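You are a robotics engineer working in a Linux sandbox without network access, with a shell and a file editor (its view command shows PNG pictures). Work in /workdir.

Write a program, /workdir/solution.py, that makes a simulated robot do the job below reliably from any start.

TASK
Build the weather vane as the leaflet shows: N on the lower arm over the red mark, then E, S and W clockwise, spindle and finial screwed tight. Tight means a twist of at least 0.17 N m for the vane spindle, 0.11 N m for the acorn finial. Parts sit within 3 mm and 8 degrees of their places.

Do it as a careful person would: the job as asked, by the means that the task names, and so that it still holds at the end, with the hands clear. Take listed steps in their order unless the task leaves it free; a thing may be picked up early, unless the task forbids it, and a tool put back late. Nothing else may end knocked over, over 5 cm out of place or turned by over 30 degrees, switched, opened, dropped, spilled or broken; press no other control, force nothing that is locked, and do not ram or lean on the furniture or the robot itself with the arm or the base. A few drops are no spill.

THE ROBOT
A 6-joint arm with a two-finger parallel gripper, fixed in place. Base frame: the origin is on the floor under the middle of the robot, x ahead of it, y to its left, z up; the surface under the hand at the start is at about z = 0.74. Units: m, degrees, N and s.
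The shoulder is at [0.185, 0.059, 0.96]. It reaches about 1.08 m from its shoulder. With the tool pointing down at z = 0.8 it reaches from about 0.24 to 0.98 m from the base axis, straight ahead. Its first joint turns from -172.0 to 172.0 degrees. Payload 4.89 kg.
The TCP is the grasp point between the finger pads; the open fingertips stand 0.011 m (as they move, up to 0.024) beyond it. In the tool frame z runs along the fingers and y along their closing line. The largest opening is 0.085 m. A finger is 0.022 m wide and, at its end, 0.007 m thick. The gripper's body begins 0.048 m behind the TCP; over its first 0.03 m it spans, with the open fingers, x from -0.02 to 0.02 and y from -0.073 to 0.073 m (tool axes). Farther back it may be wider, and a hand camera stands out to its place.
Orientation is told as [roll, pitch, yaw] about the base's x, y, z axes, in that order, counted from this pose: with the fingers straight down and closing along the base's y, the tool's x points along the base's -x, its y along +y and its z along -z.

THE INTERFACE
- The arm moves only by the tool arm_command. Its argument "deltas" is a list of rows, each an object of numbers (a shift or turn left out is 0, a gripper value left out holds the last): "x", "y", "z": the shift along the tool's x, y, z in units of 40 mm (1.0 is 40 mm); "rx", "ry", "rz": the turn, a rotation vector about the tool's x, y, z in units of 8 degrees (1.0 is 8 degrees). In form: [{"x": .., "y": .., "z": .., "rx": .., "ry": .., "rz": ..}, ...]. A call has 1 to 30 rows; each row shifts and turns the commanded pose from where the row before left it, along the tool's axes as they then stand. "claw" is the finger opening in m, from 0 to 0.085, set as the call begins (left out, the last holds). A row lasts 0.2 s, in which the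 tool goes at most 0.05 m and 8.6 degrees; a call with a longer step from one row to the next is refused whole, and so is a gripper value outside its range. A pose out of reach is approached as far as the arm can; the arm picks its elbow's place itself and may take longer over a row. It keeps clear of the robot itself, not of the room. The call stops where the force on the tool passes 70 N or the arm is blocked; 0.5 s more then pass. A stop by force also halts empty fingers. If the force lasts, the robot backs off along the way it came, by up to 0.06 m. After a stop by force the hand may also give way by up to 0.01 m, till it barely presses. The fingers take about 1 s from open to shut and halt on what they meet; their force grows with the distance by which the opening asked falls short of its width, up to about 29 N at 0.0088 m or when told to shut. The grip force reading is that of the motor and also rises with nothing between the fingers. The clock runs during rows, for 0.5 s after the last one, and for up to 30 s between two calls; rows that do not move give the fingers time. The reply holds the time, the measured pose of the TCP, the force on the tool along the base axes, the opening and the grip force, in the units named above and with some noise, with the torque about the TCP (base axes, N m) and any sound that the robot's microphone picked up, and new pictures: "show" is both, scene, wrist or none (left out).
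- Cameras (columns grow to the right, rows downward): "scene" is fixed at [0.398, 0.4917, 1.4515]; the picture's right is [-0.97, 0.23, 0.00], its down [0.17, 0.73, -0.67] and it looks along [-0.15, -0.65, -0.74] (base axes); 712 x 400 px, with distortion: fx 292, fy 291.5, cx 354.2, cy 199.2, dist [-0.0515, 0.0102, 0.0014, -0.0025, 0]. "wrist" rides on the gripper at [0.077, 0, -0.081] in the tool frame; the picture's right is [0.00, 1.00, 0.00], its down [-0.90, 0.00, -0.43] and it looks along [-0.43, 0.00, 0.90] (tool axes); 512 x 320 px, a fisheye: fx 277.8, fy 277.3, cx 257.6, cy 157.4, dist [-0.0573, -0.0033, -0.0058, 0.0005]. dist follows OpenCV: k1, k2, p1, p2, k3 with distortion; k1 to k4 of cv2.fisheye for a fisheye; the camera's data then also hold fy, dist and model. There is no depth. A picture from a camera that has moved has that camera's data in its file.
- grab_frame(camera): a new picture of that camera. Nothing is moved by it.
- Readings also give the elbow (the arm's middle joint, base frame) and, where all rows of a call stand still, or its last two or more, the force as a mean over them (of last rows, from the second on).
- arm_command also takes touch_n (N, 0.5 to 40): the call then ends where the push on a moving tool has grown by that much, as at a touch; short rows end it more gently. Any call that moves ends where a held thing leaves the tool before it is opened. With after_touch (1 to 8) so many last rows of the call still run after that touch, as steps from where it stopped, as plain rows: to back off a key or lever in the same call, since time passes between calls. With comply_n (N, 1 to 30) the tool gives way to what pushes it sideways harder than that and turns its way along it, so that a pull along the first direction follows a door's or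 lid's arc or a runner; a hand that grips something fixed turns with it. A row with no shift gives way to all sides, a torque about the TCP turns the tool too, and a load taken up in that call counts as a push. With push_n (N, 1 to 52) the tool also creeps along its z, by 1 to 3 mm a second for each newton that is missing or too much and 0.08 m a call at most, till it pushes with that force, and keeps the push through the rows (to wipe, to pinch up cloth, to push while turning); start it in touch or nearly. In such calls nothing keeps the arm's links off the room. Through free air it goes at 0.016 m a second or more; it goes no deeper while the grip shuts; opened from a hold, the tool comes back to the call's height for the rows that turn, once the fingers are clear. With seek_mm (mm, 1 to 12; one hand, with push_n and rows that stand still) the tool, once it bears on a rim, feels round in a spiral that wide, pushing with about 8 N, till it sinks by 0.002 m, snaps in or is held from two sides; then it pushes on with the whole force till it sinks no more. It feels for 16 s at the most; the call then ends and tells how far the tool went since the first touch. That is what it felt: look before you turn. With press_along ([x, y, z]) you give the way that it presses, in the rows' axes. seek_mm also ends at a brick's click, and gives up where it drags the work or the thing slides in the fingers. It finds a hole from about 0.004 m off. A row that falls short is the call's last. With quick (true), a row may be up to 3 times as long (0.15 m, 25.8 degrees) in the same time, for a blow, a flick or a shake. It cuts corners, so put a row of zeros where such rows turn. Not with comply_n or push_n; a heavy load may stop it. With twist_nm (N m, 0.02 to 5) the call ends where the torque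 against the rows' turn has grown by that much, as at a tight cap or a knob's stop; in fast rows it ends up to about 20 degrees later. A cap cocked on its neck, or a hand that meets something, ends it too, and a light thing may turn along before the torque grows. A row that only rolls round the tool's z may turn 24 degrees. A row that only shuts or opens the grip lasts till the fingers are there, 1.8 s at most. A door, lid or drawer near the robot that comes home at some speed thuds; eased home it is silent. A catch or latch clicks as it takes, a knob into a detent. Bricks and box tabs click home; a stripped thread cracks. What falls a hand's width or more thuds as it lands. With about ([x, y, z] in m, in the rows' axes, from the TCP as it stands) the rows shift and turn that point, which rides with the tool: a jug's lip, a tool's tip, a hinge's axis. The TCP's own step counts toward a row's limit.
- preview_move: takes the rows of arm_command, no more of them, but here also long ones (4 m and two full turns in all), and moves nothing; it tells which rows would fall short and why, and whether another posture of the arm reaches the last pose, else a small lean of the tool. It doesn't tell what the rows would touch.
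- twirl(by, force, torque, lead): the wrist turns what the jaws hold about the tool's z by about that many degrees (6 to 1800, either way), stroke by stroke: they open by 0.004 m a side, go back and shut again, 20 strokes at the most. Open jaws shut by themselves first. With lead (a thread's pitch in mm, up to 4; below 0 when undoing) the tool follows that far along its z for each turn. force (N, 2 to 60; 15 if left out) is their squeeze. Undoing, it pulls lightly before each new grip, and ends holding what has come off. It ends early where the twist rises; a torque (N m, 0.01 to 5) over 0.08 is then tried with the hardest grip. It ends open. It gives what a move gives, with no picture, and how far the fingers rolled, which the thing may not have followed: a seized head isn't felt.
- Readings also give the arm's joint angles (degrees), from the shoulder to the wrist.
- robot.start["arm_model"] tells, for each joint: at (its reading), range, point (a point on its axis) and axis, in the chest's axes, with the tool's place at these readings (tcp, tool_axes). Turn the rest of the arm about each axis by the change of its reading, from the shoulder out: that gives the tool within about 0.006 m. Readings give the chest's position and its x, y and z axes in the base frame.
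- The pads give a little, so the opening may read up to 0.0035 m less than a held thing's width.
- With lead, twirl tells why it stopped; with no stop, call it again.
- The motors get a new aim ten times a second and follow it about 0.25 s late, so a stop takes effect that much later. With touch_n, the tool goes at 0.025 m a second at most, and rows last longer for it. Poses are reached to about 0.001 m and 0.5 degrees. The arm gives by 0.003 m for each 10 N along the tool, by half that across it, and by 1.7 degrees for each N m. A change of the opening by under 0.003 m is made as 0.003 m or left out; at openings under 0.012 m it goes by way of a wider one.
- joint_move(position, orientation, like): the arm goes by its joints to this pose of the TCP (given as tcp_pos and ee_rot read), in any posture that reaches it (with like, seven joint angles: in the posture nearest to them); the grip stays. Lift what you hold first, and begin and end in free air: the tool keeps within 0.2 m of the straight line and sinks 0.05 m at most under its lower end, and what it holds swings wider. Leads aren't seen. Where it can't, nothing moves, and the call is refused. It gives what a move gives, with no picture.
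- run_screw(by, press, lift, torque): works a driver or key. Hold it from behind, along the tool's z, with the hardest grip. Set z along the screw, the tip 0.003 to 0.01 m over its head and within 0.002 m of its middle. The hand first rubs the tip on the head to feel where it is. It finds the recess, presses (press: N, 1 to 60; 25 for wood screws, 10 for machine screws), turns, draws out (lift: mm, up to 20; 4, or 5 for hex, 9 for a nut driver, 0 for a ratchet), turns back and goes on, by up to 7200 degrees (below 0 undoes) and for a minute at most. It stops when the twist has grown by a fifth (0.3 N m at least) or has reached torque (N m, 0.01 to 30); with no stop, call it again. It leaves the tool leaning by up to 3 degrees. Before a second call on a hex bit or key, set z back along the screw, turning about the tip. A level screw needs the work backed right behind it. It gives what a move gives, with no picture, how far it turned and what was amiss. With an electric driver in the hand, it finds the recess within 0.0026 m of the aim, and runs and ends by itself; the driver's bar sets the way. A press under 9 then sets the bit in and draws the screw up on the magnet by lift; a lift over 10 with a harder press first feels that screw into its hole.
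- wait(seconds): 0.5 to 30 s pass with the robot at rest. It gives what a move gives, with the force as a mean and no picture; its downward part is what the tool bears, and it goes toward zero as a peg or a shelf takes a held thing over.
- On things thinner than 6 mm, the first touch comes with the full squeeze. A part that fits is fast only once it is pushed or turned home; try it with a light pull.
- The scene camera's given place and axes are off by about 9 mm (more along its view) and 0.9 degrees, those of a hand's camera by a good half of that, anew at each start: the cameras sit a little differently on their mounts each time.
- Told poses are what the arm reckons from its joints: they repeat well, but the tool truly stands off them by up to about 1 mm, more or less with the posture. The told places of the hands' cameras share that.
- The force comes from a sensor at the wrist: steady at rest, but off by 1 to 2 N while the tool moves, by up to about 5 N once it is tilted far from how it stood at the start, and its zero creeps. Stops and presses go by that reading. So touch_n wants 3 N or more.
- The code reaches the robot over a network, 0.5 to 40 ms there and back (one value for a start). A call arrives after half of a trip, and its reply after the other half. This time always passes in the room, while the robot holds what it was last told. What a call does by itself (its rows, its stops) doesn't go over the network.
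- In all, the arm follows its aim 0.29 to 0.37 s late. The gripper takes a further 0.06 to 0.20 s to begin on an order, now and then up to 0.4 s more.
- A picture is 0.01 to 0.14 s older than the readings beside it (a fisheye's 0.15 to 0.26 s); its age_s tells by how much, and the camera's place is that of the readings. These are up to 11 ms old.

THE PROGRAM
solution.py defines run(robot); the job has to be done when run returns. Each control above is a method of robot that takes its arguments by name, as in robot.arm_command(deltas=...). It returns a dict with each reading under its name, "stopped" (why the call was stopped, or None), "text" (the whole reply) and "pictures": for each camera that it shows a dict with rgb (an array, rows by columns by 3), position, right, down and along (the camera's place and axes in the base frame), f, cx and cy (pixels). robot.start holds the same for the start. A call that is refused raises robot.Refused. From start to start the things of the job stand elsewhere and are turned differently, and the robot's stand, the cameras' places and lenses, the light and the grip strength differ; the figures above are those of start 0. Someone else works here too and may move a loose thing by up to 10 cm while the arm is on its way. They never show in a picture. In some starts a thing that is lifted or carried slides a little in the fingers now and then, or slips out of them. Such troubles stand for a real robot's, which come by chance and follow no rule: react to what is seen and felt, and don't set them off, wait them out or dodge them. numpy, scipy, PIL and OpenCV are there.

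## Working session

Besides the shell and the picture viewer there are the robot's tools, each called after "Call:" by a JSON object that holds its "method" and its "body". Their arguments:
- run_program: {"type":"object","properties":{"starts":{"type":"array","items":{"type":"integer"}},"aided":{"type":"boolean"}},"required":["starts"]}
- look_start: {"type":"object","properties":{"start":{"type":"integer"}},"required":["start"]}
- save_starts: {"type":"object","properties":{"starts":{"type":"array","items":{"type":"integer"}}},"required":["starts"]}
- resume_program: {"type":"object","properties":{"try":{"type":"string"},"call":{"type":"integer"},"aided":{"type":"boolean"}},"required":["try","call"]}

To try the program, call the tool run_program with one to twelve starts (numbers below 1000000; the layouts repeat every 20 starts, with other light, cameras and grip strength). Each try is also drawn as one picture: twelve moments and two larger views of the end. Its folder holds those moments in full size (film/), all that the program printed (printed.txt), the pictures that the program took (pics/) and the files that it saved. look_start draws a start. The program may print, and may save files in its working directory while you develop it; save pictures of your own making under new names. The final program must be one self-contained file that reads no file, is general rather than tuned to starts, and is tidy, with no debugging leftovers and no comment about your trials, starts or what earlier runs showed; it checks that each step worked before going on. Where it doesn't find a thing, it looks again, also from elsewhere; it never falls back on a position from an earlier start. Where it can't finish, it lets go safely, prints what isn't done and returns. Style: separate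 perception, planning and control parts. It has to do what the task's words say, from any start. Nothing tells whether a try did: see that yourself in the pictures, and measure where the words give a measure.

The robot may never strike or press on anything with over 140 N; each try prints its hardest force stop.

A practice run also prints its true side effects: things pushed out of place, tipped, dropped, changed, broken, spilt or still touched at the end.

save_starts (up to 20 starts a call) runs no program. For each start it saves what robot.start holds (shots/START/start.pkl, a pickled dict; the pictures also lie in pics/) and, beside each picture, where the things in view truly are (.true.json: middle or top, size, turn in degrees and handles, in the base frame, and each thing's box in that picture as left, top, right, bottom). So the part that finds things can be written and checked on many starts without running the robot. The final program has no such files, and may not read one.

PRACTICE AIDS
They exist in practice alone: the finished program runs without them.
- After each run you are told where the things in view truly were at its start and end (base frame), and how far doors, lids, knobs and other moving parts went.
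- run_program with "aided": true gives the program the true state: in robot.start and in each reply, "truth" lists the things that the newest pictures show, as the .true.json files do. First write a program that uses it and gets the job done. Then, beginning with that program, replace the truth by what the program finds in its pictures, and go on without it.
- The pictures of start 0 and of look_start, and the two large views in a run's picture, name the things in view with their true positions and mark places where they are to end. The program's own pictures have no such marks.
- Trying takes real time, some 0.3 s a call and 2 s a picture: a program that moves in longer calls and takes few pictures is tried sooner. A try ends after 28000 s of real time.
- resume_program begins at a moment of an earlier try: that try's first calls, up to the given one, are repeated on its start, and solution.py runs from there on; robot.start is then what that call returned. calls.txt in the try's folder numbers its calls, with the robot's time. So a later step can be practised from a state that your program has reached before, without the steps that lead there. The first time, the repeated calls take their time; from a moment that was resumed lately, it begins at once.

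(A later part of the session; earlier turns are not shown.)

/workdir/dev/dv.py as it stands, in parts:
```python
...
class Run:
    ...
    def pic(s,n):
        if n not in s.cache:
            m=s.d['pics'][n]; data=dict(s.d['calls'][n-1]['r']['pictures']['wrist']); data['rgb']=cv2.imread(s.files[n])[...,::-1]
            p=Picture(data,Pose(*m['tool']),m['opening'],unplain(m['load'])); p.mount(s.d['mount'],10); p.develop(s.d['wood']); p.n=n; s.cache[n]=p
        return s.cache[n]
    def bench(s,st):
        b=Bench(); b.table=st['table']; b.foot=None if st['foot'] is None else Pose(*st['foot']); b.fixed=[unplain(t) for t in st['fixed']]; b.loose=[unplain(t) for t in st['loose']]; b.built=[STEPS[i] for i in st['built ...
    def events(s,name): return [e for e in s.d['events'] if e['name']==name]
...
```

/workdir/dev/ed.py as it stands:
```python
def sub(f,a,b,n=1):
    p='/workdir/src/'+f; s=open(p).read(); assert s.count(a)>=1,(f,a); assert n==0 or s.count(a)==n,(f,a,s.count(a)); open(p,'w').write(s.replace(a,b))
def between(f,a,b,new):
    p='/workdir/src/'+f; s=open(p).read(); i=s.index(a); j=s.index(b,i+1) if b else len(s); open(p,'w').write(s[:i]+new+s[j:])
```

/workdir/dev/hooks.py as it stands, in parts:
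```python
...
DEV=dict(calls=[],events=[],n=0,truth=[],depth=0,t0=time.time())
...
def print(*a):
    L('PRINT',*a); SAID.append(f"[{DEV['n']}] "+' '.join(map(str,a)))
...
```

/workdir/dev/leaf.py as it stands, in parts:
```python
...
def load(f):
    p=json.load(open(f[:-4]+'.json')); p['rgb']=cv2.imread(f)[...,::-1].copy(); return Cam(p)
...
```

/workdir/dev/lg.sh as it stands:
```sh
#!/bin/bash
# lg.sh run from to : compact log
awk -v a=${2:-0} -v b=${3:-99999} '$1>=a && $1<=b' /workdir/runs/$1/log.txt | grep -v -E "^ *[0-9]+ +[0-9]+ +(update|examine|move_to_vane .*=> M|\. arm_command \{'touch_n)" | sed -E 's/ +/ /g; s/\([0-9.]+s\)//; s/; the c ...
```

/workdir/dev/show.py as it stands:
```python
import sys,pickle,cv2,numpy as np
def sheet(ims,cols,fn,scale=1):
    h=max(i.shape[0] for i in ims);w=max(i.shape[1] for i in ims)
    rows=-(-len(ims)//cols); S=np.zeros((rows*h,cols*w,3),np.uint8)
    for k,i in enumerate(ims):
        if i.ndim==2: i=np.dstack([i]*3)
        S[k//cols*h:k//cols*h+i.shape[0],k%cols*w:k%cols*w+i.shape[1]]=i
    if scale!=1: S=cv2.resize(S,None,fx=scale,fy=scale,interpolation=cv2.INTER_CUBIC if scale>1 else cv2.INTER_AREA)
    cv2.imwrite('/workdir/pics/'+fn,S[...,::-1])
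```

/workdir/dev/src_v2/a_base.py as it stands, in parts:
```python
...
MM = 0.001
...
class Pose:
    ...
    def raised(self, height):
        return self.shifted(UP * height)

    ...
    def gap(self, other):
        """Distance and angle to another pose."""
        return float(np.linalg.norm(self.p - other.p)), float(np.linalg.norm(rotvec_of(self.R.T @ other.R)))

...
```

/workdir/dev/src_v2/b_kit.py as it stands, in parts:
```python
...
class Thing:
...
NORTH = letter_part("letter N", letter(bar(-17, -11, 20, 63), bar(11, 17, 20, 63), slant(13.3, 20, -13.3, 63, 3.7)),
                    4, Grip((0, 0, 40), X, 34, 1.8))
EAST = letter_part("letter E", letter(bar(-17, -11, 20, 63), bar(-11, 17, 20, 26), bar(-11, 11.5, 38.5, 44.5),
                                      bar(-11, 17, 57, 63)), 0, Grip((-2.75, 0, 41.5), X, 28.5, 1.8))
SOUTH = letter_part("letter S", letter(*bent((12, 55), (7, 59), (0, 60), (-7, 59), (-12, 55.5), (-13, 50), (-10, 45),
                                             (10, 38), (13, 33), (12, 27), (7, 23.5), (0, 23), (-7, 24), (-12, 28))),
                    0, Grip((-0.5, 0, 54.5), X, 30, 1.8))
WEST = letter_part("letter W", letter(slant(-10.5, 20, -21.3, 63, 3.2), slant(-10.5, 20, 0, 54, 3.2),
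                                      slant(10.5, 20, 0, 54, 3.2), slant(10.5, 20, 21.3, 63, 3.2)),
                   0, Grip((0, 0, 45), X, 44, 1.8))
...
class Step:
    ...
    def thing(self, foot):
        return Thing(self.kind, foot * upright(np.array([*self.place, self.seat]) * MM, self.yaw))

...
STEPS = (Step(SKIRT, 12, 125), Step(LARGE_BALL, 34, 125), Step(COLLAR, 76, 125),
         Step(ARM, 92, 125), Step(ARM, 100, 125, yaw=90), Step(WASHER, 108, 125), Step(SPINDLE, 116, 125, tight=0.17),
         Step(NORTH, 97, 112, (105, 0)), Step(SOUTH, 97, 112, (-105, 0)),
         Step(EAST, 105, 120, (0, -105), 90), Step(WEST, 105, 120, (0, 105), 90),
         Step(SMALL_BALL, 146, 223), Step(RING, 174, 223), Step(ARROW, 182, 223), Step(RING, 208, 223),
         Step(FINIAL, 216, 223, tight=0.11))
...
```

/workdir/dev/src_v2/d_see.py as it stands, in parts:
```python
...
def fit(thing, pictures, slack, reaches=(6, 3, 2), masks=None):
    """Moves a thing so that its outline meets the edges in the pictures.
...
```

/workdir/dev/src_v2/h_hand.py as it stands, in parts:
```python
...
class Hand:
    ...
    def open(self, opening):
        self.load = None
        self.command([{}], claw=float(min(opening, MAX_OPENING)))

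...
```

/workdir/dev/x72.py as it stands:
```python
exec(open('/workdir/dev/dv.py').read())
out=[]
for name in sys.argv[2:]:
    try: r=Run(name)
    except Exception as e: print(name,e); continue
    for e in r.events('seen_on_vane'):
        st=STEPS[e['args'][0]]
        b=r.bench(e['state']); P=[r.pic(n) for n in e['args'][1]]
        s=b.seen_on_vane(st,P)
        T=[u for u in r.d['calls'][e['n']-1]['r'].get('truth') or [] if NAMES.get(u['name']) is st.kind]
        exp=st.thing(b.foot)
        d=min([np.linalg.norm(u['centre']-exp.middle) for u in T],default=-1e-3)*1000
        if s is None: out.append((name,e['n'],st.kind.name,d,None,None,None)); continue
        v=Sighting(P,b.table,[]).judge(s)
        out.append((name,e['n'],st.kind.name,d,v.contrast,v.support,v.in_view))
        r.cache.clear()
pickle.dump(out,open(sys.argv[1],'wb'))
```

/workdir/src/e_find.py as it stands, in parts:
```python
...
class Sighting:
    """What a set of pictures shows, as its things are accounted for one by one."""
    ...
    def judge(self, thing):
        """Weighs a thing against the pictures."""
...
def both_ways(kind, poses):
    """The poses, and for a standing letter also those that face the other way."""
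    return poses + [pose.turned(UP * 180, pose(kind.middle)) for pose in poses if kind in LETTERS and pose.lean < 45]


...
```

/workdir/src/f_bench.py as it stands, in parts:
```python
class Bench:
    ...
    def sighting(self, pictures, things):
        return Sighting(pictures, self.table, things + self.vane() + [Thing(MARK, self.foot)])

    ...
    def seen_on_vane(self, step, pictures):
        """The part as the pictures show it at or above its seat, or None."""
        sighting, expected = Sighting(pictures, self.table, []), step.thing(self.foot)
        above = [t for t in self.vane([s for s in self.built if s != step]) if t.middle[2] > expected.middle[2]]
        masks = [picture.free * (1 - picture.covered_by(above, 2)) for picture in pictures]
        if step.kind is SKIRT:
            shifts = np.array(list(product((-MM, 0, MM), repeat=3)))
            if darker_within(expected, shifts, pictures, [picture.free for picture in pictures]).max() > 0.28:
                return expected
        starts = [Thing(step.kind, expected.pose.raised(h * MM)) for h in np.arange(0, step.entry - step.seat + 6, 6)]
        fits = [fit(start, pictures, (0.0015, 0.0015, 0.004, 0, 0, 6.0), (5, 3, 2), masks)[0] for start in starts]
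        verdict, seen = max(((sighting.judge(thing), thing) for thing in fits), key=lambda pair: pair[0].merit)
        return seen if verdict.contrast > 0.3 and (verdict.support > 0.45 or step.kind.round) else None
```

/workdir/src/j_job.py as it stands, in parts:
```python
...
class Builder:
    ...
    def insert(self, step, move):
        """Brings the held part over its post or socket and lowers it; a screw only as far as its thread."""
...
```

Call:
{"method": "resume_program", "body": {"try": "038_start129", "call": 379, "aided": true}}

```text
start 129: the program ran to its end; ended at 1093 s after 58 calls; force stops 0; side effects: none; picture: runs/040_start129/film.png
truly, at the start (base frame, m): vane foot middle [0.537, -0.492, 0.803], turned 136.0 degrees; iron skirt middle [0.603, -0.307, 0.751], turned 152.0 degrees; large copper ball middle [0.439, -0.381, 0.761], turned 118.0 degrees; wide brass collar middle [0.262, -0.799, 0.748], turned -52.0 degrees; compass arm middle [0.822, -0.229, 0.75], turned -127.0 degrees; compass arm middle [0.951, -0.388, 0.752], turned 167.0 degrees; iron washer middle [0.37, -0.557, 0.744], turned 175.0 degrees; small copper ball middle [0.581, -0.613, 0.754], turned 73.0 degrees; small brass ring middle [0.405, -0.759, 0.744], turned 152.0 degrees; vane arrow middle [0.424, -0.757, 0.768], turned 134.0 degrees; small brass ring middle [0.699, -0.407, 0.744], turned 141.0 degrees; east letter middle [0.804, -0.089, 0.78], turned -136.0 degrees; north letter middle [0.754, -0.138, 0.78], turned -136.0 degrees; west letter middle [0.704, -0.187, 0.78], turned -136.0 degrees; south letter middle [0.654, -0.236, 0.78], turned -136.0 degrees; vane spindle middle [0.369, -0.828, 0.794], turned -128.0 degrees
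truly, at the end (base frame, m): vane foot middle [0.537, -0.492, 0.803], turned 136.0 degrees; iron skirt middle [0.537, -0.492, 0.763], turned 131.0 degrees; large copper ball middle [0.537, -0.492, 0.795], turned 118.0 degrees; compass arm middle [0.537, -0.492, 0.842], turned 135.0 degrees; compass arm middle [0.537, -0.492, 0.85], turned 45.0 degrees; iron washer middle [0.538, -0.492, 0.852], turned -174.0 degrees; small copper ball middle [0.235, -0.662, 0.754], turned 24.0 degrees; small brass ring middle [0.405, -0.759, 0.744], turned 152.0 degrees; vane arrow middle [0.424, -0.757, 0.768], turned 134.0 degrees; small brass ring middle [0.682, -0.301, 0.744], turned 141.0 degrees; north letter middle [0.462, -0.418, 0.868], turned 136.0 degrees; west letter middle [0.704, -0.187, 0.78], turned -136.0 degrees; south letter middle [0.654, -0.236, 0.78], turned -136.0 degrees; vane spindle middle [0.537, -0.492, 0.909], turned -129.0 degrees; acorn finial middle [0.377, -0.634, 0.752], turned 69.0 degrees
built 8 calls 58 pics 23 1419s; [16] The letter N: it is not on the vane. / [57] Stopped: dev end. / [58] Not done: fit the letter S, fit the letter E, fit the letter W, fit the small copper ball, fit the small brass ring, fit the vane arrow, fit the small brass ring, fit the acorn finial.
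```

```bash
cd /workdir; dev/lg.sh 040_start129 0 100 230
```

```text
 0 0 straighten compass arm
 4 982 track_foot [pic2 pic4] => True [foot@[537, -492, 63]y136l0<err[0.3, 0.2, -0.5] y136 l0>] 
 4 982 seen_on_vane compass arm [pic2 pic4] => compass arm@[538, -492, 102]y135l0<err[0.8, 0.3, -0.3] y135 l0> 
 4 982 turn_of compass arm => 0.2653 
 8 989 track_foot [pic6 pic8] => True [foot@[538, -492, 63]y136l0<err[1.3, -0.0, -0.5] y136 l0>] 
 8 989 seen_on_vane compass arm [pic6 pic8] => compass arm@[538, -492, 110]y-135l0<err[1.2, 0.1, -0.1] y45 l0> 
 8 989 turn_of compass arm => 0.3624 
 8 989 complete letter N
 12 998 track_foot [pic10 pic12] => True [foot@[538, -492, 63]y136l0<err[0.6, 0.2, -0.5] y136 l0>] 
 12 998 seen_on_vane letter N [pic10 pic12] => None 
 16 1004 track_foot [pic14 pic16] => True [foot@[538, -492, 63]y136l0<err[1.1, -0.0, -0.5] y136 l0>] 
 16 1004 seen_on_vane letter N [pic14 pic16] => None 
 16 1004 on_vane letter N => None 
 16 1004 PRINT The letter N: it is not on the vane.
 16 1004 recover letter N
 22 1015 track_foot [pic20 pic22] => True [foot@[538, -492, 63]y135l0<err[0.5, 0.1, -0.5] y136 l0>] 
 22 1015 seen_on_vane letter N [pic20 pic22] => None 
 26 1021 track_foot [pic24 pic26] => True [foot@[538, -492, 63]y136l0<err[1.3, -0.1, -0.5] y136 l0>] 
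 26 1021 seen_on_vane letter N [pic24 pic26] => None 
 26 1021 on_vane letter N => None 
 26 1021 look_around [0.449, -0.381, 1.014]
 32 1031 found small brass ring@[685, -301, 4]y-1l0<err[2.7, 0.4, -0.0] y141 l0>
 32 1031 found letter N@[465, -420, 129]y-45l59<err[1.2, -0.2, -0.7] y135 l60>
 32 1031 complete letter N
 36 1045 found letter N@[464, -419, 130]y134l60<err[0.3, 0.7, -0.4] y135 l60>
 40 1053 found letter N@[464, -420, 129]y135l59<err[0.4, 0.5, -0.6] y135 l60>
 40 1053 pick letter N@[464, -420, 129]y135l59<err[0.4, 0.5, -0.6] y135 l60> G(P[474.7, -429.3, 893.2]y136.1l170 w6/24 c1.0)
 42 1059 last_look letter N@[464, -420, 129]y135l59<err[0.4, 0.5, -0.6] y135 l60> pic42 => P[6.1, 7.9, 0.0]y-0.9l0 
 44 1064 feel P[473.9, -429.0, 893.2]y135.2l170 5 => True P[474.4, -428.8, 893.2]y134.9l170[0.6, 0.9, 0.0] 
 45 1065 . {'claw': 0.0} [0.4742, -0.4289, 0.8932] w 0.0056 F [-0.1, 0.3, -0.1] 
 46 1067 insert letter N M(G(P[474.7, -429.3, 893.2]y136.1l170 w6/24 c1.0) -> P[463.2, -418.6, 837.0]y135.6l0 s0)
 48 1071 track_foot [pic48] => True [foot@[539, -493, 63]y136l0<err[1.8, -0.6, -0.5] y136 l0>] 
 50 1074 feel P[454.5, -409.9, 891.5]y135.9l131 4 => False P[454.9, -410.0, 907.4]y135.9l131[1.0, 0.7, 1.8] 
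 51 1079 . {'push_n': 6, 'seek_mm': 4} [0.4531, -0.4091, 0.8925] w 0.0056 F [1.5, 0.4, 2.5] the tool went since the first touch: [-0.0016, 0.0007, -0.0147] | it sank and bears again, or is held from two sides
 57 1091 track_foot [pic55 pic57] => True [foot@[537, -492, 63]y135l0<err[0.4, 0.2, -0.5] y136 l0>] 
 57 1091 seen_on_vane letter N [pic55 pic57] => letter N@[463, -418, 128]y136l0<err[1.4, 0.3, 0.3] y136 l0> 
 57 1091 on_vane letter N => letter N@[463, -418, 128]y136l0<err[1.4, 0.3, 0.3] y136 l0> 
 57 1091 PRINT Stopped: dev end.
 57 1091 put_back
 58 1092 PRINT Not done: fit the letter S, fit the letter E, fit the letter W, fit the small copper ball, fit the small brass ring, fit the vane arrow, fit the small brass ring, fit the acorn finial.
```

```bash
cd /workdir; export OMP_NUM_THREADS=1; cat dev/inject.py; cat > dev/x75.py <<'E'
exec(open('/workdir/dev/dv.py').read())
for name in sys.argv[1:]:
    r=Run(name); out=[]
    for e in r.events('seen_on_vane'):
        st=STEPS[e['args'][0]]
        if st.kind not in (NORTH,SOUTH,EAST): continue
        b=r.bench(e['state']); P=[r.pic(n) for n in e['args'][1]]
        S=Sighting(P,b.table,[]); exp=st.thing(b.foot); V=[]
        for pose in both_ways(st.kind,[exp.pose]):
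            t=fit(Thing(st.kind,pose),P,(0.0015,0.0015,0.004,0,0,6.0),(5,3,2))[0]; V.append(S.judge(t))
        out.append(f"{st.kind.name[-1]} s{V[0].support:.2f}/{V[1].support:.2f} c{V[0].contrast:.2f}/{V[1].contrast:.2f} x{V[1].merit/V[0].merit:.2f}")
        r.cache.clear()
    print(name,' | '.join(out))
E
python3 dev/x75.py $(ls runs | grep -E '^(030|032|039)')
```

```text
# ---- development only: my own drops, to practise the recovery ----
INJ=dict(rows=0,left=None,plan=None,step=None,load=None)
_complete=Builder.complete
def _c(self,step):
    INJ['step']=STEPS.index(step); return _complete(self,step)
Builder.complete=_c
_getattr=Rec.__getattr__
def _ga(s,name):
    f=_getattr(s,name)
    if name!='arm_command': return f
    def g(**k):
        if INJ['plan'] is None:
            rng=np.random.default_rng(int(abs(sum(s.start['tcp_pos']))*1e5)+int(s.start['pictures']['wrist']['rgb'].sum())%1000)
            INJ['plan']={int(i):int(rng.integers(4,42)) for i in [*DEV.get('must',()),*rng.choice(16,DEV.get('drops',3),replace=False)]}; L('DROPS',INJ['plan'])
        h=DEV['b'].hand
        if h.load is not None and INJ['step'] in INJ['plan'] and 'push_n' not in k and 'show' not in k and 'about' not in k:
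            n=len(k['deltas']); due=INJ['plan'][INJ['step']]
            if n>=due:
                del INJ['plan'][INJ['step']]
                o=f(**{**k,'deltas':k['deltas'][:max(due,1)]})
                L('INJECT DROP',h.load.kind.name,o['tcp_pos'])
                f(deltas=[{}],claw=min(0.085,o['width']+0.014)); return f(deltas=[{}],claw=0.0)
            INJ['plan'][INJ['step']]-=n
        return f(**k)
    return g
Rec.__getattr__=_ga
DEV['most']=16
030_start66 N s0.87/0.58 c0.77/0.56 x0.45 | S s0.81/0.51 c0.82/0.69 x0.53 | E s0.84/0.65 c0.74/0.61 x0.62
030_start67 N s0.83/0.60 c0.76/0.57 x0.49 | S s0.83/0.52 c0.79/0.68 x0.54 | E s0.83/0.64 c0.77/0.63 x0.62
030_start68 N s0.84/0.60 c0.73/0.55 x0.50 | S s0.84/0.48 c0.76/0.63 x0.47 | E s0.83/0.65 c0.78/0.65 x0.63
030_start69 N s0.86/0.59 c0.76/0.56 x0.46 | S s0.79/0.46 c0.82/0.70 x0.52 | E s0.83/0.64 c0.77/0.63 x0.62
030_start70 N s0.80/0.58 c0.79/0.60 x0.51 | S s0.78/0.47 c0.80/0.69 x0.52 | E s0.71/0.58 c0.69/0.59 x0.64
030_start71 N s0.80/0.58 c0.76/0.57 x0.55 | S s0.84/0.49 c0.81/0.68 x0.49 | E s0.73/0.62 c0.66/0.57 x0.72
030_start72 N s0.85/0.61 c0.81/0.63 x0.53 | S s0.81/0.50 c0.82/0.70 x0.52 | E s0.85/0.68 c0.75/0.63 x0.66
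030_start73 N s0.80/0.60 c0.73/0.56 x0.55 | S s0.84/0.48 c0.75/0.65 x0.47 | E s0.82/0.63 c0.72/0.59 x0.60
032_start74 N s0.80/0.57 c0.74/0.53 x0.49 | S s0.84/0.49 c0.79/0.67 x0.48 | E s0.87/0.65 c0.77/0.61 x0.59
032_start75 N s0.85/0.59 c0.74/0.55 x0.45
032_start76 
032_start77 N s0.84/0.58 c0.73/0.54 x0.45 | S s0.83/0.53 c0.78/0.68 x0.55 | E s0.83/0.64 c0.67/0.56 x0.65
032_start78 N s0.77/0.57 c0.76/0.59 x0.52 | S s0.83/0.49 c0.80/0.69 x0.50 | E s0.84/0.62 c0.76/0.63 x0.60
032_start79 N s0.86/0.60 c0.67/0.49 x0.48 | S s0.80/0.44 c0.79/0.67 x0.48 | E s0.77/0.60 c0.71/0.59 x0.61
032_start82 N s0.83/0.59 c0.79/0.58 x0.49 | S s0.82/0.49 c0.80/0.67 x0.50 | E s0.79/0.61 c0.70/0.59 x0.66 | E s0.76/0.62 c0.70/0.61 x0.70
032_start83 N s0.77/0.55 c0.67/0.51 x0.52 | S s0.80/0.48 c0.74/0.64 x0.51 | E s0.83/0.66 c0.75/0.61 x0.61
039_start125 N s0.84/0.60 c0.78/0.58 x0.50 | S s0.82/0.51 c0.80/0.68 x0.51 | E s0.86/0.67 c0.73/0.61 x0.62
039_start129 N s0.81/0.58 c0.69/0.53 x0.44 | S s0.80/0.46 c0.75/0.64 x0.48 | E s0.78/0.63 c0.69/0.57 x0.60
```

```bash
cd /workdir; export OMP_NUM_THREADS=1; python3 - <<'E'
import sys; sys.path.insert(0,'dev')
from ed import *
between('f_bench.py','        starts = [Thing(step.kind, expected.pose.raised(h * MM))',None,'''        poses = [expected.pose.raised(h * MM) for h in np.arange(0, step.entry - step.seat + 6, 6)]
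        fits = [fit(Thing(step.kind, pose), pictures, (0.0015, 0.0015, 0.004, 0, 0, 6.0), (5, 3, 2), masks)[0]
                for pose in (poses if step.kind is WEST else both_ways(step.kind, poses))]
        verdict, seen = max(((sighting.judge(thing), thing) for thing in fits), key=lambda pair: pair[0].merit)
        right_way = step.kind.round or (verdict.support > 0.45 and seen.pose.gap(expected.pose)[1] < 90)
        return seen if verdict.contrast > 0.3 and right_way else None
''')
sub('f_bench.py','"""The part as the pictures show it at or above its seat, or None."""','"""The part as the pictures show it, the right way round at or above its seat, or None."""')
s=open('dev/inject.py').read()
s=s.replace("INJ['plan']={int(i):int(rng.integers(4,42)) for i in [*DEV.get('must',()),*rng.choice(16,DEV.get('drops',3),replace=False)]}","INJ['plan']={int(i):int(rng.integers(3,12) if rng.random()<0.4 else rng.integers(12,42)) for i in [*rng.choice([7,8,9,10],2,replace=False),*rng.choice([0,0,1,2,3,4,5,6,11,12,13,13,14,15],2,replace=False)]}")
open('dev/inject.py','w').write(s)
E
tail -22 src/f_bench.py; awk 'length>120' src/*; python3 dev/x72.py dev/sv1.pkl 039_start125 030_start71; python3 -c "
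import pickle
o=pickle.load(open('dev/sv1.pkl','rb')); print(len(o),[x for x in o if x[4] is None])"; ./build.sh hooks inject
```

```text
        if thing.kind in LETTERS and thing.pose.lean < 20 and thing.bottom > TABLE_Z + 4 * MM:
            if thing.kind is not WEST:
                self.facing = thing.pose.yaw
            elif self.facing is not None and abs(wrap(thing.pose.yaw - self.facing)) > 90:
                return Thing(WEST, thing.pose.turned(UP * 180))
        return thing

    def seen_on_vane(self, step, pictures):
        """The part as the pictures show it, the right way round at or above its seat, or None."""
        sighting, expected = Sighting(pictures, self.table, []), step.thing(self.foot)
        above = [t for t in self.vane([s for s in self.built if s != step]) if t.middle[2] > expected.middle[2]]
        masks = [picture.free * (1 - picture.covered_by(above, 2)) for picture in pictures]
        if step.kind is SKIRT:
            shifts = np.array(list(product((-MM, 0, MM), repeat=3)))
            if darker_within(expected, shifts, pictures, [picture.free for picture in pictures]).max() > 0.28:
                return expected
        poses = [expected.pose.raised(h * MM) for h in np.arange(0, step.entry - step.seat + 6, 6)]
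        fits = [fit(Thing(step.kind, pose), pictures, (0.0015, 0.0015, 0.004, 0, 0, 6.0), (5, 3, 2), masks)[0]
                for pose in (poses if step.kind is WEST else both_ways(step.kind, poses))]
        verdict, seen = max(((sighting.judge(thing), thing) for thing in fits), key=lambda pair: pair[0].merit)
        right_way = step.kind.round or (verdict.support > 0.45 and seen.pose.gap(expected.pose)[1] < 90)
        return seen if verdict.contrast > 0.3 and right_way else None
55 []
2455 solution.py
```

Call:
{"method": "run_program", "body": {"starts": [134,135,136,137,138,139,140,141], "aided": true}}

```text
start 134: the program ran to its end; ended at 2129 s after 866 calls; force stops 0; side effects: wv ring on the floor; picture: runs/041_start134/film.png
truly, at the start (base frame, m): vane foot middle [0.459, -0.366, 0.803], turned 50.0 degrees; iron skirt middle [0.236, -0.586, 0.751], turned -126.0 degrees; large copper ball middle [0.289, -0.695, 0.761], turned -69.0 degrees; wide brass collar middle [0.585, -0.576, 0.748], turned -37.0 degrees; compass arm middle [0.756, -0.201, 0.75], turned 41.0 degrees; compass arm middle [0.8, -0.334, 0.762], turned -113.0 degrees; iron washer middle [0.453, -0.568, 0.744], turned 98.0 degrees; small copper ball middle [0.392, -0.516, 0.754], turned 69.0 degrees; small brass ring middle [0.324, -0.593, 0.744], turned -111.0 degrees; vane arrow middle [0.512, -0.582, 0.768], turned 44.0 degrees; small brass ring middle [0.512, -0.829, 0.744], turned 84.0 degrees; east letter middle [0.706, -0.133, 0.78], turned -133.0 degrees; north letter middle [0.658, -0.184, 0.78], turned -133.0 degrees; west letter middle [0.61, -0.235, 0.78], turned -133.0 degrees; south letter middle [0.563, -0.287, 0.78], turned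 -133.0 degrees; vane spindle middle [0.166, -0.61, 0.794], turned -144.0 degrees
truly, at the end (base frame, m): vane foot middle [0.458, -0.366, 0.803], turned 50.0 degrees; iron skirt middle [0.458, -0.365, 0.763], turned -73.0 degrees; large copper ball middle [0.458, -0.365, 0.795], turned -43.0 degrees; compass arm middle [0.458, -0.365, 0.842], turned -131.0 degrees; compass arm middle [0.458, -0.366, 0.85], turned -40.0 degrees; iron washer middle [0.457, -0.366, 0.852], turned 103.0 degrees; small copper ball middle [0.458, -0.366, 0.9], turned 107.0 degrees; vane arrow middle [0.471, -0.349, 0.95], turned 51.0 degrees; east letter middle [0.538, -0.434, 0.876], turned 140.0 degrees; north letter middle [0.526, -0.286, 0.868], turned 49.0 degrees; west letter middle [0.377, -0.298, 0.876], turned -42.0 degrees; south letter middle [0.39, -0.445, 0.868], turned 50.0 degrees; vane spindle middle [0.458, -0.366, 0.909], turned -120.0 degrees; acorn finial middle [0.636, -0.54, 0.76], turned -19.0 degrees
built 14 calls 866 pics 263 3151s; [208] The compass arm: the compass arm left the fingers. / [342] The letter N: it would not go home. / [445] The letter E: it would not go home. / [493] The letter W: the letter W left the fingers. / [614] The small brass ring: the small brass ring left the fingers. / [681] The small brass ring: the small brass ring left the fingers. / [865] Stopped: the small brass ring was not found. / [866] Not

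start 135: the program ran to its end; ended at 1427 s after 554 calls; force stops 0; side effects: none; picture: runs/041_start135/film.png
truly, at the start (base frame, m): vane foot middle [0.552, -0.276, 0.803], turned 90.0 degrees; iron skirt middle [0.322, -0.321, 0.751], turned -16.0 degrees; large copper ball middle [0.45, -0.088, 0.761], turned -164.0 degrees; wide brass collar middle [0.192, -0.37, 0.748], turned 77.0 degrees; compass arm middle [0.79, -0.116, 0.762], turned -152.0 degrees; compass arm middle [0.858, -0.147, 0.762], turned -136.0 degrees; iron washer middle [0.34, -0.223, 0.744], turned 110.0 degrees; small copper ball middle [0.31, -0.596, 0.754], turned 6.0 degrees; small brass ring middle [0.243, -0.388, 0.744], turned 146.0 degrees; vane arrow middle [0.437, -0.513, 0.78], turned 145.0 degrees; small brass ring middle [0.258, -0.473, 0.744], turned 74.0 degrees; east letter middle [0.732, 0.054, 0.78], turned -141.0 degrees; north letter middle [0.677, 0.01, 0.78], turned -141.0 degrees; west letter middle [0.623, -0.033, 0.78], turned -141.0 degrees; south letter middle [0.568, -0.077, 0.78], turned -141.0 degrees; vane spindle middle [0.21, -0.444, 0.794], turned -144.0 degrees
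truly, at the end (base frame, m): vane foot middle [0.553, -0.275, 0.803], turned 90.0 degrees; iron skirt middle [0.552, -0.275, 0.763], turned 6.0 degrees; large copper ball middle [0.553, -0.275, 0.795], turned -179.0 degrees; compass arm middle [0.552, -0.276, 0.842], turned 90.0 degrees; compass arm middle [0.553, -0.275, 0.85], turned 179.0 degrees; iron washer middle [0.553, -0.275, 0.852], turned 125.0 degrees; small copper ball middle [0.31, -0.596, 0.754], turned 6.0 degrees; small brass ring middle [0.243, -0.388, 0.744], turned 146.0 degrees; vane arrow middle [0.437, -0.513, 0.78], turned 145.0 degrees; small brass ring middle [0.258, -0.473, 0.744], turned 74.0 degrees; east letter middle [0.732, 0.054, 0.78], turned -141.0 degrees; north letter middle [0.316, -0.348, 0.743], turned -168.0 degrees; west letter middle [0.623, -0.033, 0.78], turned -141.0 degrees; south letter middle [0.568, -0.077, 0.78], turned -141.0 degrees; vane spindle middle [0.553, -0.275, 0.909], turned -117.0 degrees; acorn finial middle [0.115, -0.465, 0.752], turned -134.0 degrees
built 7 calls 554 pics 182 1935s; [93] The iron skirt: the iron skirt left the fingers. / [206] The compass arm: the compass arm left the fingers. / [360] The letter N: the letter N left the fingers. / [413] The letter N: the letter N is no longer where it was. / [427] The letter N: the letter N is no longer where it was. / [441] The letter N: the letter N is no longer where it was. / [455] The letter N: the letter N is no longer

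start 136: the program ran to its end; ended at 2001 s after 736 calls; force stops 0; side effects: none; picture: runs/041_start136/film.png
truly, at the start (base frame, m): vane foot middle [0.412, -0.352, 0.803], turned -134.0 degrees; iron skirt middle [0.625, -0.379, 0.751], turned -19.0 degrees; large copper ball middle [0.189, -0.445, 0.761], turned -109.0 degrees; wide brass collar middle [0.247, -0.382, 0.748], turned -147.0 degrees; compass arm middle [0.499, -0.237, 0.75], turned -47.0 degrees; compass arm middle [0.924, -0.133, 0.759], turned 42.0 degrees; iron washer middle [0.412, -0.187, 0.744], turned 119.0 degrees; small copper ball middle [0.337, -0.269, 0.754], turned -153.0 degrees; small brass ring middle [0.548, -0.469, 0.744], turned 132.0 degrees; vane arrow middle [0.461, -0.683, 0.768], turned -45.0 degrees; small brass ring middle [0.427, -0.532, 0.744], turned 132.0 degrees; east letter middle [0.667, -0.021, 0.78], turned -114.0 degrees; north letter middle [0.639, -0.086, 0.78], turned -114.0 degrees; west letter middle [0.611, -0.15, 0.78], turned -114.0 degrees; south letter middle [0.583, -0.214, 0.78], turned -114.0 degrees; vane spindle middle [0.348, -0.66, 0.794], turned -97.0 degrees
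truly, at the end (base frame, m): vane foot middle [0.413, -0.349, 0.803], turned -134.0 degrees; iron skirt middle [0.413, -0.349, 0.763], turned -31.0 degrees; large copper ball middle [0.412, -0.35, 0.795], turned -79.0 degrees; compass arm middle [0.413, -0.349, 0.842], turned -135.0 degrees; compass arm middle [0.413, -0.349, 0.85], turned -45.0 degrees; iron washer middle [0.412, -0.349, 0.852], turned 102.0 degrees; small copper ball middle [0.412, -0.35, 0.9], turned -169.0 degrees; small brass ring middle [0.413, -0.35, 0.95], turned 57.0 degrees; vane arrow middle [0.398, -0.364, 0.95], turned -134.0 degrees; small brass ring middle [0.412, -0.349, 0.918], turned 131.0 degrees; east letter middle [0.338, -0.275, 0.876], turned -44.0 degrees; north letter middle [0.338, -0.424, 0.868], turned -135.0 degrees; west letter middle [0.487, -0.424, 0.876], turned 136.0 degrees; south letter middle [0.487, -0.275, 0.868], turned -134.0 degrees; vane spindle middle [0.413, -0.349, 0.909], turned -102.0 degrees; acorn finial middle [0.413, -0.349, 0.975], turned -174.0 degrees
built 16 calls 736 pics 195 2939s; [88] The iron skirt: the iron skirt left the fingers. / [404] The letter S: it would not go home. / [473] The letter W: the letter W left the fingers. / [638] The small brass ring: the small brass ring left the fingers. / [736] The weather vane is built.

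start 137: the program ran to its end; ended at 1590 s after 650 calls; force stops 0; side effects: none; picture: runs/041_start137/film.png
truly, at the start (base frame, m): vane foot middle [0.411, -0.413, 0.803], turned -136.0 degrees; iron skirt middle [0.15, -0.659, 0.751], turned -46.0 degrees; large copper ball middle [0.259, -0.565, 0.761], turned -84.0 degrees; wide brass collar middle [0.336, -0.534, 0.748], turned -122.0 degrees; compass arm middle [0.64, -0.132, 0.75], turned -136.0 degrees; compass arm middle [0.801, -0.371, 0.762], turned -129.0 degrees; iron washer middle [0.51, -0.483, 0.744], turned 39.0 degrees; small copper ball middle [0.59, -0.521, 0.754], turned -10.0 degrees; small brass ring middle [0.294, -0.656, 0.744], turned 133.0 degrees; vane arrow middle [0.359, -0.728, 0.78], turned -150.0 degrees; small brass ring middle [0.461, -0.509, 0.744], turned 63.0 degrees; east letter middle [0.747, -0.173, 0.78], turned -134.0 degrees; north letter middle [0.698, -0.224, 0.78], turned -134.0 degrees; west letter middle [0.65, -0.274, 0.78], turned -134.0 degrees; south letter middle [0.602, -0.325, 0.78], turned -134.0 degrees; vane spindle middle [0.213, -0.71, 0.794], turned -168.0 degrees
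truly, at the end (base frame, m): vane foot middle [0.411, -0.414, 0.803], turned -136.0 degrees; iron skirt middle [0.411, -0.414, 0.763], turned -15.0 degrees; large copper ball middle [0.411, -0.414, 0.795], turned -51.0 degrees; compass arm middle [0.411, -0.414, 0.842], turned 44.0 degrees; compass arm middle [0.411, -0.414, 0.85], turned 134.0 degrees; iron washer middle [0.411, -0.413, 0.852], turned 20.0 degrees; small copper ball middle [0.59, -0.521, 0.754], turned -10.0 degrees; vane arrow middle [0.359, -0.728, 0.78], turned -150.0 degrees; east letter middle [0.747, -0.173, 0.78], turned -134.0 degrees; north letter middle [0.376, -0.529, 0.757], turned -89.0 degrees; west letter middle [0.65, -0.274, 0.78], turned -134.0 degrees; south letter middle [0.602, -0.325, 0.78], turned -134.0 degrees; vane spindle middle [0.411, -0.414, 0.909], turned 179.0 degrees; acorn finial middle [0.564, -0.66, 0.752], turned 82.0 degrees; peg block middle [0.368, -0.689, 0.756], turned -126.0 degrees
built 7 calls 650 pics 196 2072s; [179] The compass arm: the compass arm left the fingers. / [271] The spindle: the spindle left the fingers. / [379] The letter N: the letter N left the fingers. / [424] The letter N: the letter N is no longer where it was. / [504] The letter N: no way to take it was found. / [537] The letter N: the letter N is no longer where it was. / [551] The letter N: the letter N is no longer where it was. /

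start 138: the program ran to its end; ended at 1496 s after 579 calls; force stops 0; side effects: none; picture: runs/041_start138/film.png
truly, at the start (base frame, m): vane foot middle [0.439, -0.398, 0.803], turned -31.0 degrees; iron skirt middle [0.351, -0.296, 0.751], turned -163.0 degrees; large copper ball middle [0.236, -0.694, 0.761], turned 117.0 degrees; wide brass collar middle [0.171, -0.534, 0.748], turned 98.0 degrees; compass arm middle [0.67, -0.236, 0.75], turned -143.0 degrees; compass arm middle [0.681, -0.352, 0.76], turned 37.0 degrees; iron washer middle [0.513, -0.543, 0.744], turned -87.0 degrees; small copper ball middle [0.524, -0.706, 0.754], turned 81.0 degrees; small brass ring middle [0.289, -0.382, 0.744], turned 0.0 degrees; vane arrow middle [0.326, -0.534, 0.768], turned 132.0 degrees; small brass ring middle [0.116, -0.572, 0.744], turned 113.0 degrees; east letter middle [0.575, -0.062, 0.78], turned -135.0 degrees; north letter middle [0.525, -0.111, 0.78], turned -135.0 degrees; west letter middle [0.475, -0.161, 0.78], turned -135.0 degrees; south letter middle [0.425, -0.21, 0.78], turned -135.0 degrees; vane spindle middle [0.253, -0.622, 0.794], turned -124.0 degrees
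truly, at the end (base frame, m): vane foot middle [0.438, -0.398, 0.803], turned -31.0 degrees; iron skirt middle [0.438, -0.398, 0.763], turned -154.0 degrees; large copper ball middle [0.439, -0.398, 0.795], turned 130.0 degrees; compass arm middle [0.438, -0.398, 0.85], turned 59.0 degrees; compass arm middle [0.438, -0.398, 0.842], turned -30.0 degrees; iron washer middle [0.438, -0.398, 0.852], turned -92.0 degrees; small copper ball middle [0.524, -0.706, 0.754], turned 81.0 degrees; small brass ring middle [0.289, -0.382, 0.744], turned 0.0 degrees; vane arrow middle [0.246, -0.757, 0.768], turned 132.0 degrees; small brass ring middle [0.116, -0.572, 0.744], turned 113.0 degrees; east letter middle [0.575, -0.062, 0.78], turned -135.0 degrees; north letter middle [0.571, -0.287, 0.743], turned -147.0 degrees; west letter middle [0.475, -0.161, 0.78], turned -135.0 degrees; south letter middle [0.425, -0.21, 0.78], turned -135.0 degrees; vane spindle middle [0.438, -0.398, 0.909], turned -117.0 degrees; acorn finial middle [0.178, -0.393, 0.752], turned 145.0 degrees
built 7 calls 579 pics 178 2017s; [98] The iron skirt: the iron skirt left the fingers. / [143] The wide brass collar: the wide brass collar left the fingers. / [424] The letter N: the letter N left the fingers. / [438] The letter N: the letter N is no longer where it was. / [452] The letter N: the letter N is no longer where it was. / [466] The letter N: the letter N is no longer where it was. / [480] The letter N: the letter N i

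start 139: the program ran to its end; ended at 684 s after 298 calls; force stops 0; side effects: none; picture: runs/041_start139/film.png
truly, at the start (base frame, m): vane foot middle [0.349, -0.337, 0.803], turned 136.0 degrees; iron skirt middle [0.288, -0.468, 0.751], turned 48.0 degrees; large copper ball middle [0.506, -0.392, 0.761], turned -180.0 degrees; wide brass collar middle [0.42, -0.538, 0.748], turned -141.0 degrees; compass arm middle [0.491, -0.077, 0.75], turned 49.0 degrees; compass arm middle [0.839, -0.22, 0.75], turned -134.0 degrees; iron washer middle [0.191, -0.524, 0.744], turned 71.0 degrees; small copper ball middle [0.151, -0.456, 0.754], turned -38.0 degrees; small brass ring middle [0.374, -0.737, 0.744], turned 92.0 degrees; vane arrow middle [0.279, -0.713, 0.768], turned 137.0 degrees; small brass ring middle [0.221, -0.745, 0.744], turned -87.0 degrees; east letter middle [0.644, -0.039, 0.78], turned -115.0 degrees; north letter middle [0.614, -0.102, 0.78], turned -115.0 degrees; west letter middle [0.584, -0.165, 0.78], turned -115.0 degrees; south letter middle [0.555, -0.229, 0.78], turned -115.0 degrees; vane spindle middle [0.123, -0.53, 0.794], turned -122.0 degrees
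truly, at the end (base frame, m): vane foot middle [0.348, -0.338, 0.803], turned 136.0 degrees; iron skirt middle [0.347, -0.338, 0.763], turned 52.0 degrees; large copper ball middle [0.62, -0.223, 0.764], turned 153.0 degrees; wide brass collar middle [0.42, -0.538, 0.748], turned -141.0 degrees; compass arm middle [0.491, -0.077, 0.75], turned 49.0 degrees; compass arm middle [0.839, -0.22, 0.75], turned -134.0 degrees; iron washer middle [0.191, -0.524, 0.744], turned 71.0 degrees; small copper ball middle [0.151, -0.456, 0.754], turned -38.0 degrees; small brass ring middle [0.374, -0.737, 0.744], turned 92.0 degrees; vane arrow middle [0.279, -0.713, 0.768], turned 137.0 degrees; small brass ring middle [0.221, -0.745, 0.744], turned -87.0 degrees; east letter middle [0.644, -0.038, 0.78], turned -115.0 degrees; north letter middle [0.614, -0.102, 0.78], turned -115.0 degrees; west letter middle [0.584, -0.165, 0.78], turned -115.0 degrees; south letter middle [0.555, -0.229, 0.78], turned -115.0 degrees; vane spindle middle [0.123, -0.53, 0.794], turned -122.0 degrees
built 1 calls 298 pics 127 979s; [116] The large copper ball: a move stopped: stopped in row 9: the held thing left the tool; the commanded pose is now the measured one. / [117] The large copper ball: the large copper ball left the fingers. / [135] The large copper ball: the large copper ball cannot be reached. / [153] The large copper ball: the large copper ball cannot be reached. / [171] The large copper ball: the large copper

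start 140: the program ran to its end; ended at 2221 s after 826 calls; force stops 0; side effects: none; picture: runs/041_start140/film.png
truly, at the start (base frame, m): vane foot middle [0.476, -0.251, 0.803], turned -139.0 degrees; iron skirt middle [0.248, -0.339, 0.751], turned 15.0 degrees; large copper ball middle [0.328, -0.498, 0.761], turned -116.0 degrees; wide brass collar middle [0.387, -0.383, 0.748], turned 176.0 degrees; compass arm middle [0.728, -0.095, 0.762], turned -147.0 degrees; compass arm middle [0.615, -0.332, 0.75], turned 33.0 degrees; iron washer middle [0.191, -0.686, 0.744], turned 26.0 degrees; small copper ball middle [0.373, -0.171, 0.754], turned -55.0 degrees; small brass ring middle [0.279, -0.234, 0.744], turned -28.0 degrees; vane arrow middle [0.179, -0.707, 0.776], turned -116.0 degrees; small brass ring middle [0.526, -0.349, 0.744], turned -125.0 degrees; east letter middle [0.696, 0.044, 0.78], turned -126.0 degrees; north letter middle [0.655, -0.013, 0.78], turned -126.0 degrees; west letter middle [0.614, -0.069, 0.78], turned -126.0 degrees; south letter middle [0.573, -0.126, 0.78], turned -126.0 degrees; vane spindle middle [0.149, -0.561, 0.794], turned -156.0 degrees
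truly, at the end (base frame, m): vane foot middle [0.476, -0.251, 0.803], turned -139.0 degrees; iron skirt middle [0.477, -0.251, 0.763], turned 42.0 degrees; large copper ball middle [0.476, -0.251, 0.795], turned 21.0 degrees; compass arm middle [0.476, -0.251, 0.85], turned 131.0 degrees; compass arm middle [0.476, -0.251, 0.842], turned 41.0 degrees; iron washer middle [0.476, -0.252, 0.852], turned 66.0 degrees; small copper ball middle [0.477, -0.252, 0.9], turned -76.0 degrees; small brass ring middle [0.476, -0.252, 0.918], turned -1.0 degrees; vane arrow middle [0.461, -0.265, 0.95], turned -139.0 degrees; small brass ring middle [0.476, -0.251, 0.95], turned -83.0 degrees; east letter middle [0.407, -0.172, 0.876], turned -49.0 degrees; north letter middle [0.397, -0.32, 0.868], turned -139.0 degrees; west letter middle [0.545, -0.331, 0.876], turned -49.0 degrees; south letter middle [0.556, -0.182, 0.868], turned -138.0 degrees; vane spindle middle [0.476, -0.251, 0.909], turned -129.0 degrees; acorn finial middle [0.476, -0.251, 0.975], turned -125.0 degrees
built 16 calls 826 pics 233 3111s; [110] The large copper ball: the large copper ball left the fingers. / [571] The letter S: it would not go home. / [826] The weather vane is built.

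start 141: the program ran to its end; ended at 2011 s after 711 calls; force stops 0; side effects: none; picture: runs/041_start141/film.png
truly, at the start (base frame, m): vane foot middle [0.632, -0.376, 0.803], turned 86.0 degrees; iron skirt middle [0.462, -0.219, 0.751], turned 154.0 degrees; large copper ball middle [0.399, -0.431, 0.761], turned -54.0 degrees; wide brass collar middle [0.464, -0.402, 0.748], turned -119.0 degrees; compass arm middle [0.77, -0.145, 0.75], turned 56.0 degrees; compass arm middle [0.894, -0.224, 0.761], turned -125.0 degrees; iron washer middle [0.331, -0.401, 0.744], turned -145.0 degrees; small copper ball middle [0.261, -0.536, 0.754], turned -14.0 degrees; small brass ring middle [0.47, -0.468, 0.744], turned -16.0 degrees; vane arrow middle [0.378, -0.668, 0.771], turned 30.0 degrees; small brass ring middle [0.202, -0.578, 0.744], turned 52.0 degrees; east letter middle [0.737, -0.059, 0.78], turned -145.0 degrees; north letter middle [0.679, -0.099, 0.78], turned -145.0 degrees; west letter middle [0.621, -0.139, 0.78], turned -145.0 degrees; south letter middle [0.564, -0.179, 0.78], turned -145.0 degrees; vane spindle middle [0.225, -0.482, 0.794], turned -123.0 degrees
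truly, at the end (base frame, m): vane foot middle [0.634, -0.376, 0.803], turned 86.0 degrees; iron skirt middle [0.633, -0.376, 0.763], turned 146.0 degrees; large copper ball middle [0.634, -0.376, 0.795], turned -62.0 degrees; compass arm middle [0.633, -0.376, 0.842], turned -94.0 degrees; compass arm middle [0.634, -0.376, 0.85], turned 176.0 degrees; iron washer middle [0.634, -0.376, 0.852], turned -117.0 degrees; small copper ball middle [0.634, -0.376, 0.9], turned 22.0 degrees; small brass ring middle [0.634, -0.376, 0.918], turned -9.0 degrees; vane arrow middle [0.635, -0.355, 0.95], turned 85.0 degrees; small brass ring middle [0.634, -0.376, 0.95], turned 79.0 degrees; east letter middle [0.738, -0.382, 0.876], turned 176.0 degrees; north letter middle [0.641, -0.271, 0.868], turned 86.0 degrees; west letter middle [0.529, -0.369, 0.876], turned -4.0 degrees; south letter middle [0.627, -0.48, 0.868], turned 86.0 degrees; vane spindle middle [0.634, -0.376, 0.909], turned -107.0 degrees; acorn finial middle [0.634, -0.376, 0.975], turned 50.0 degrees
built 16 calls 711 pics 186 2927s; [104] The large copper ball: the large copper ball left the fingers. / [386] The letter N: it would not go home. / [494] The letter W: it would not go home. / [590] The vane arrow: the vane arrow left the fingers. / [711] The weather vane is built.
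```

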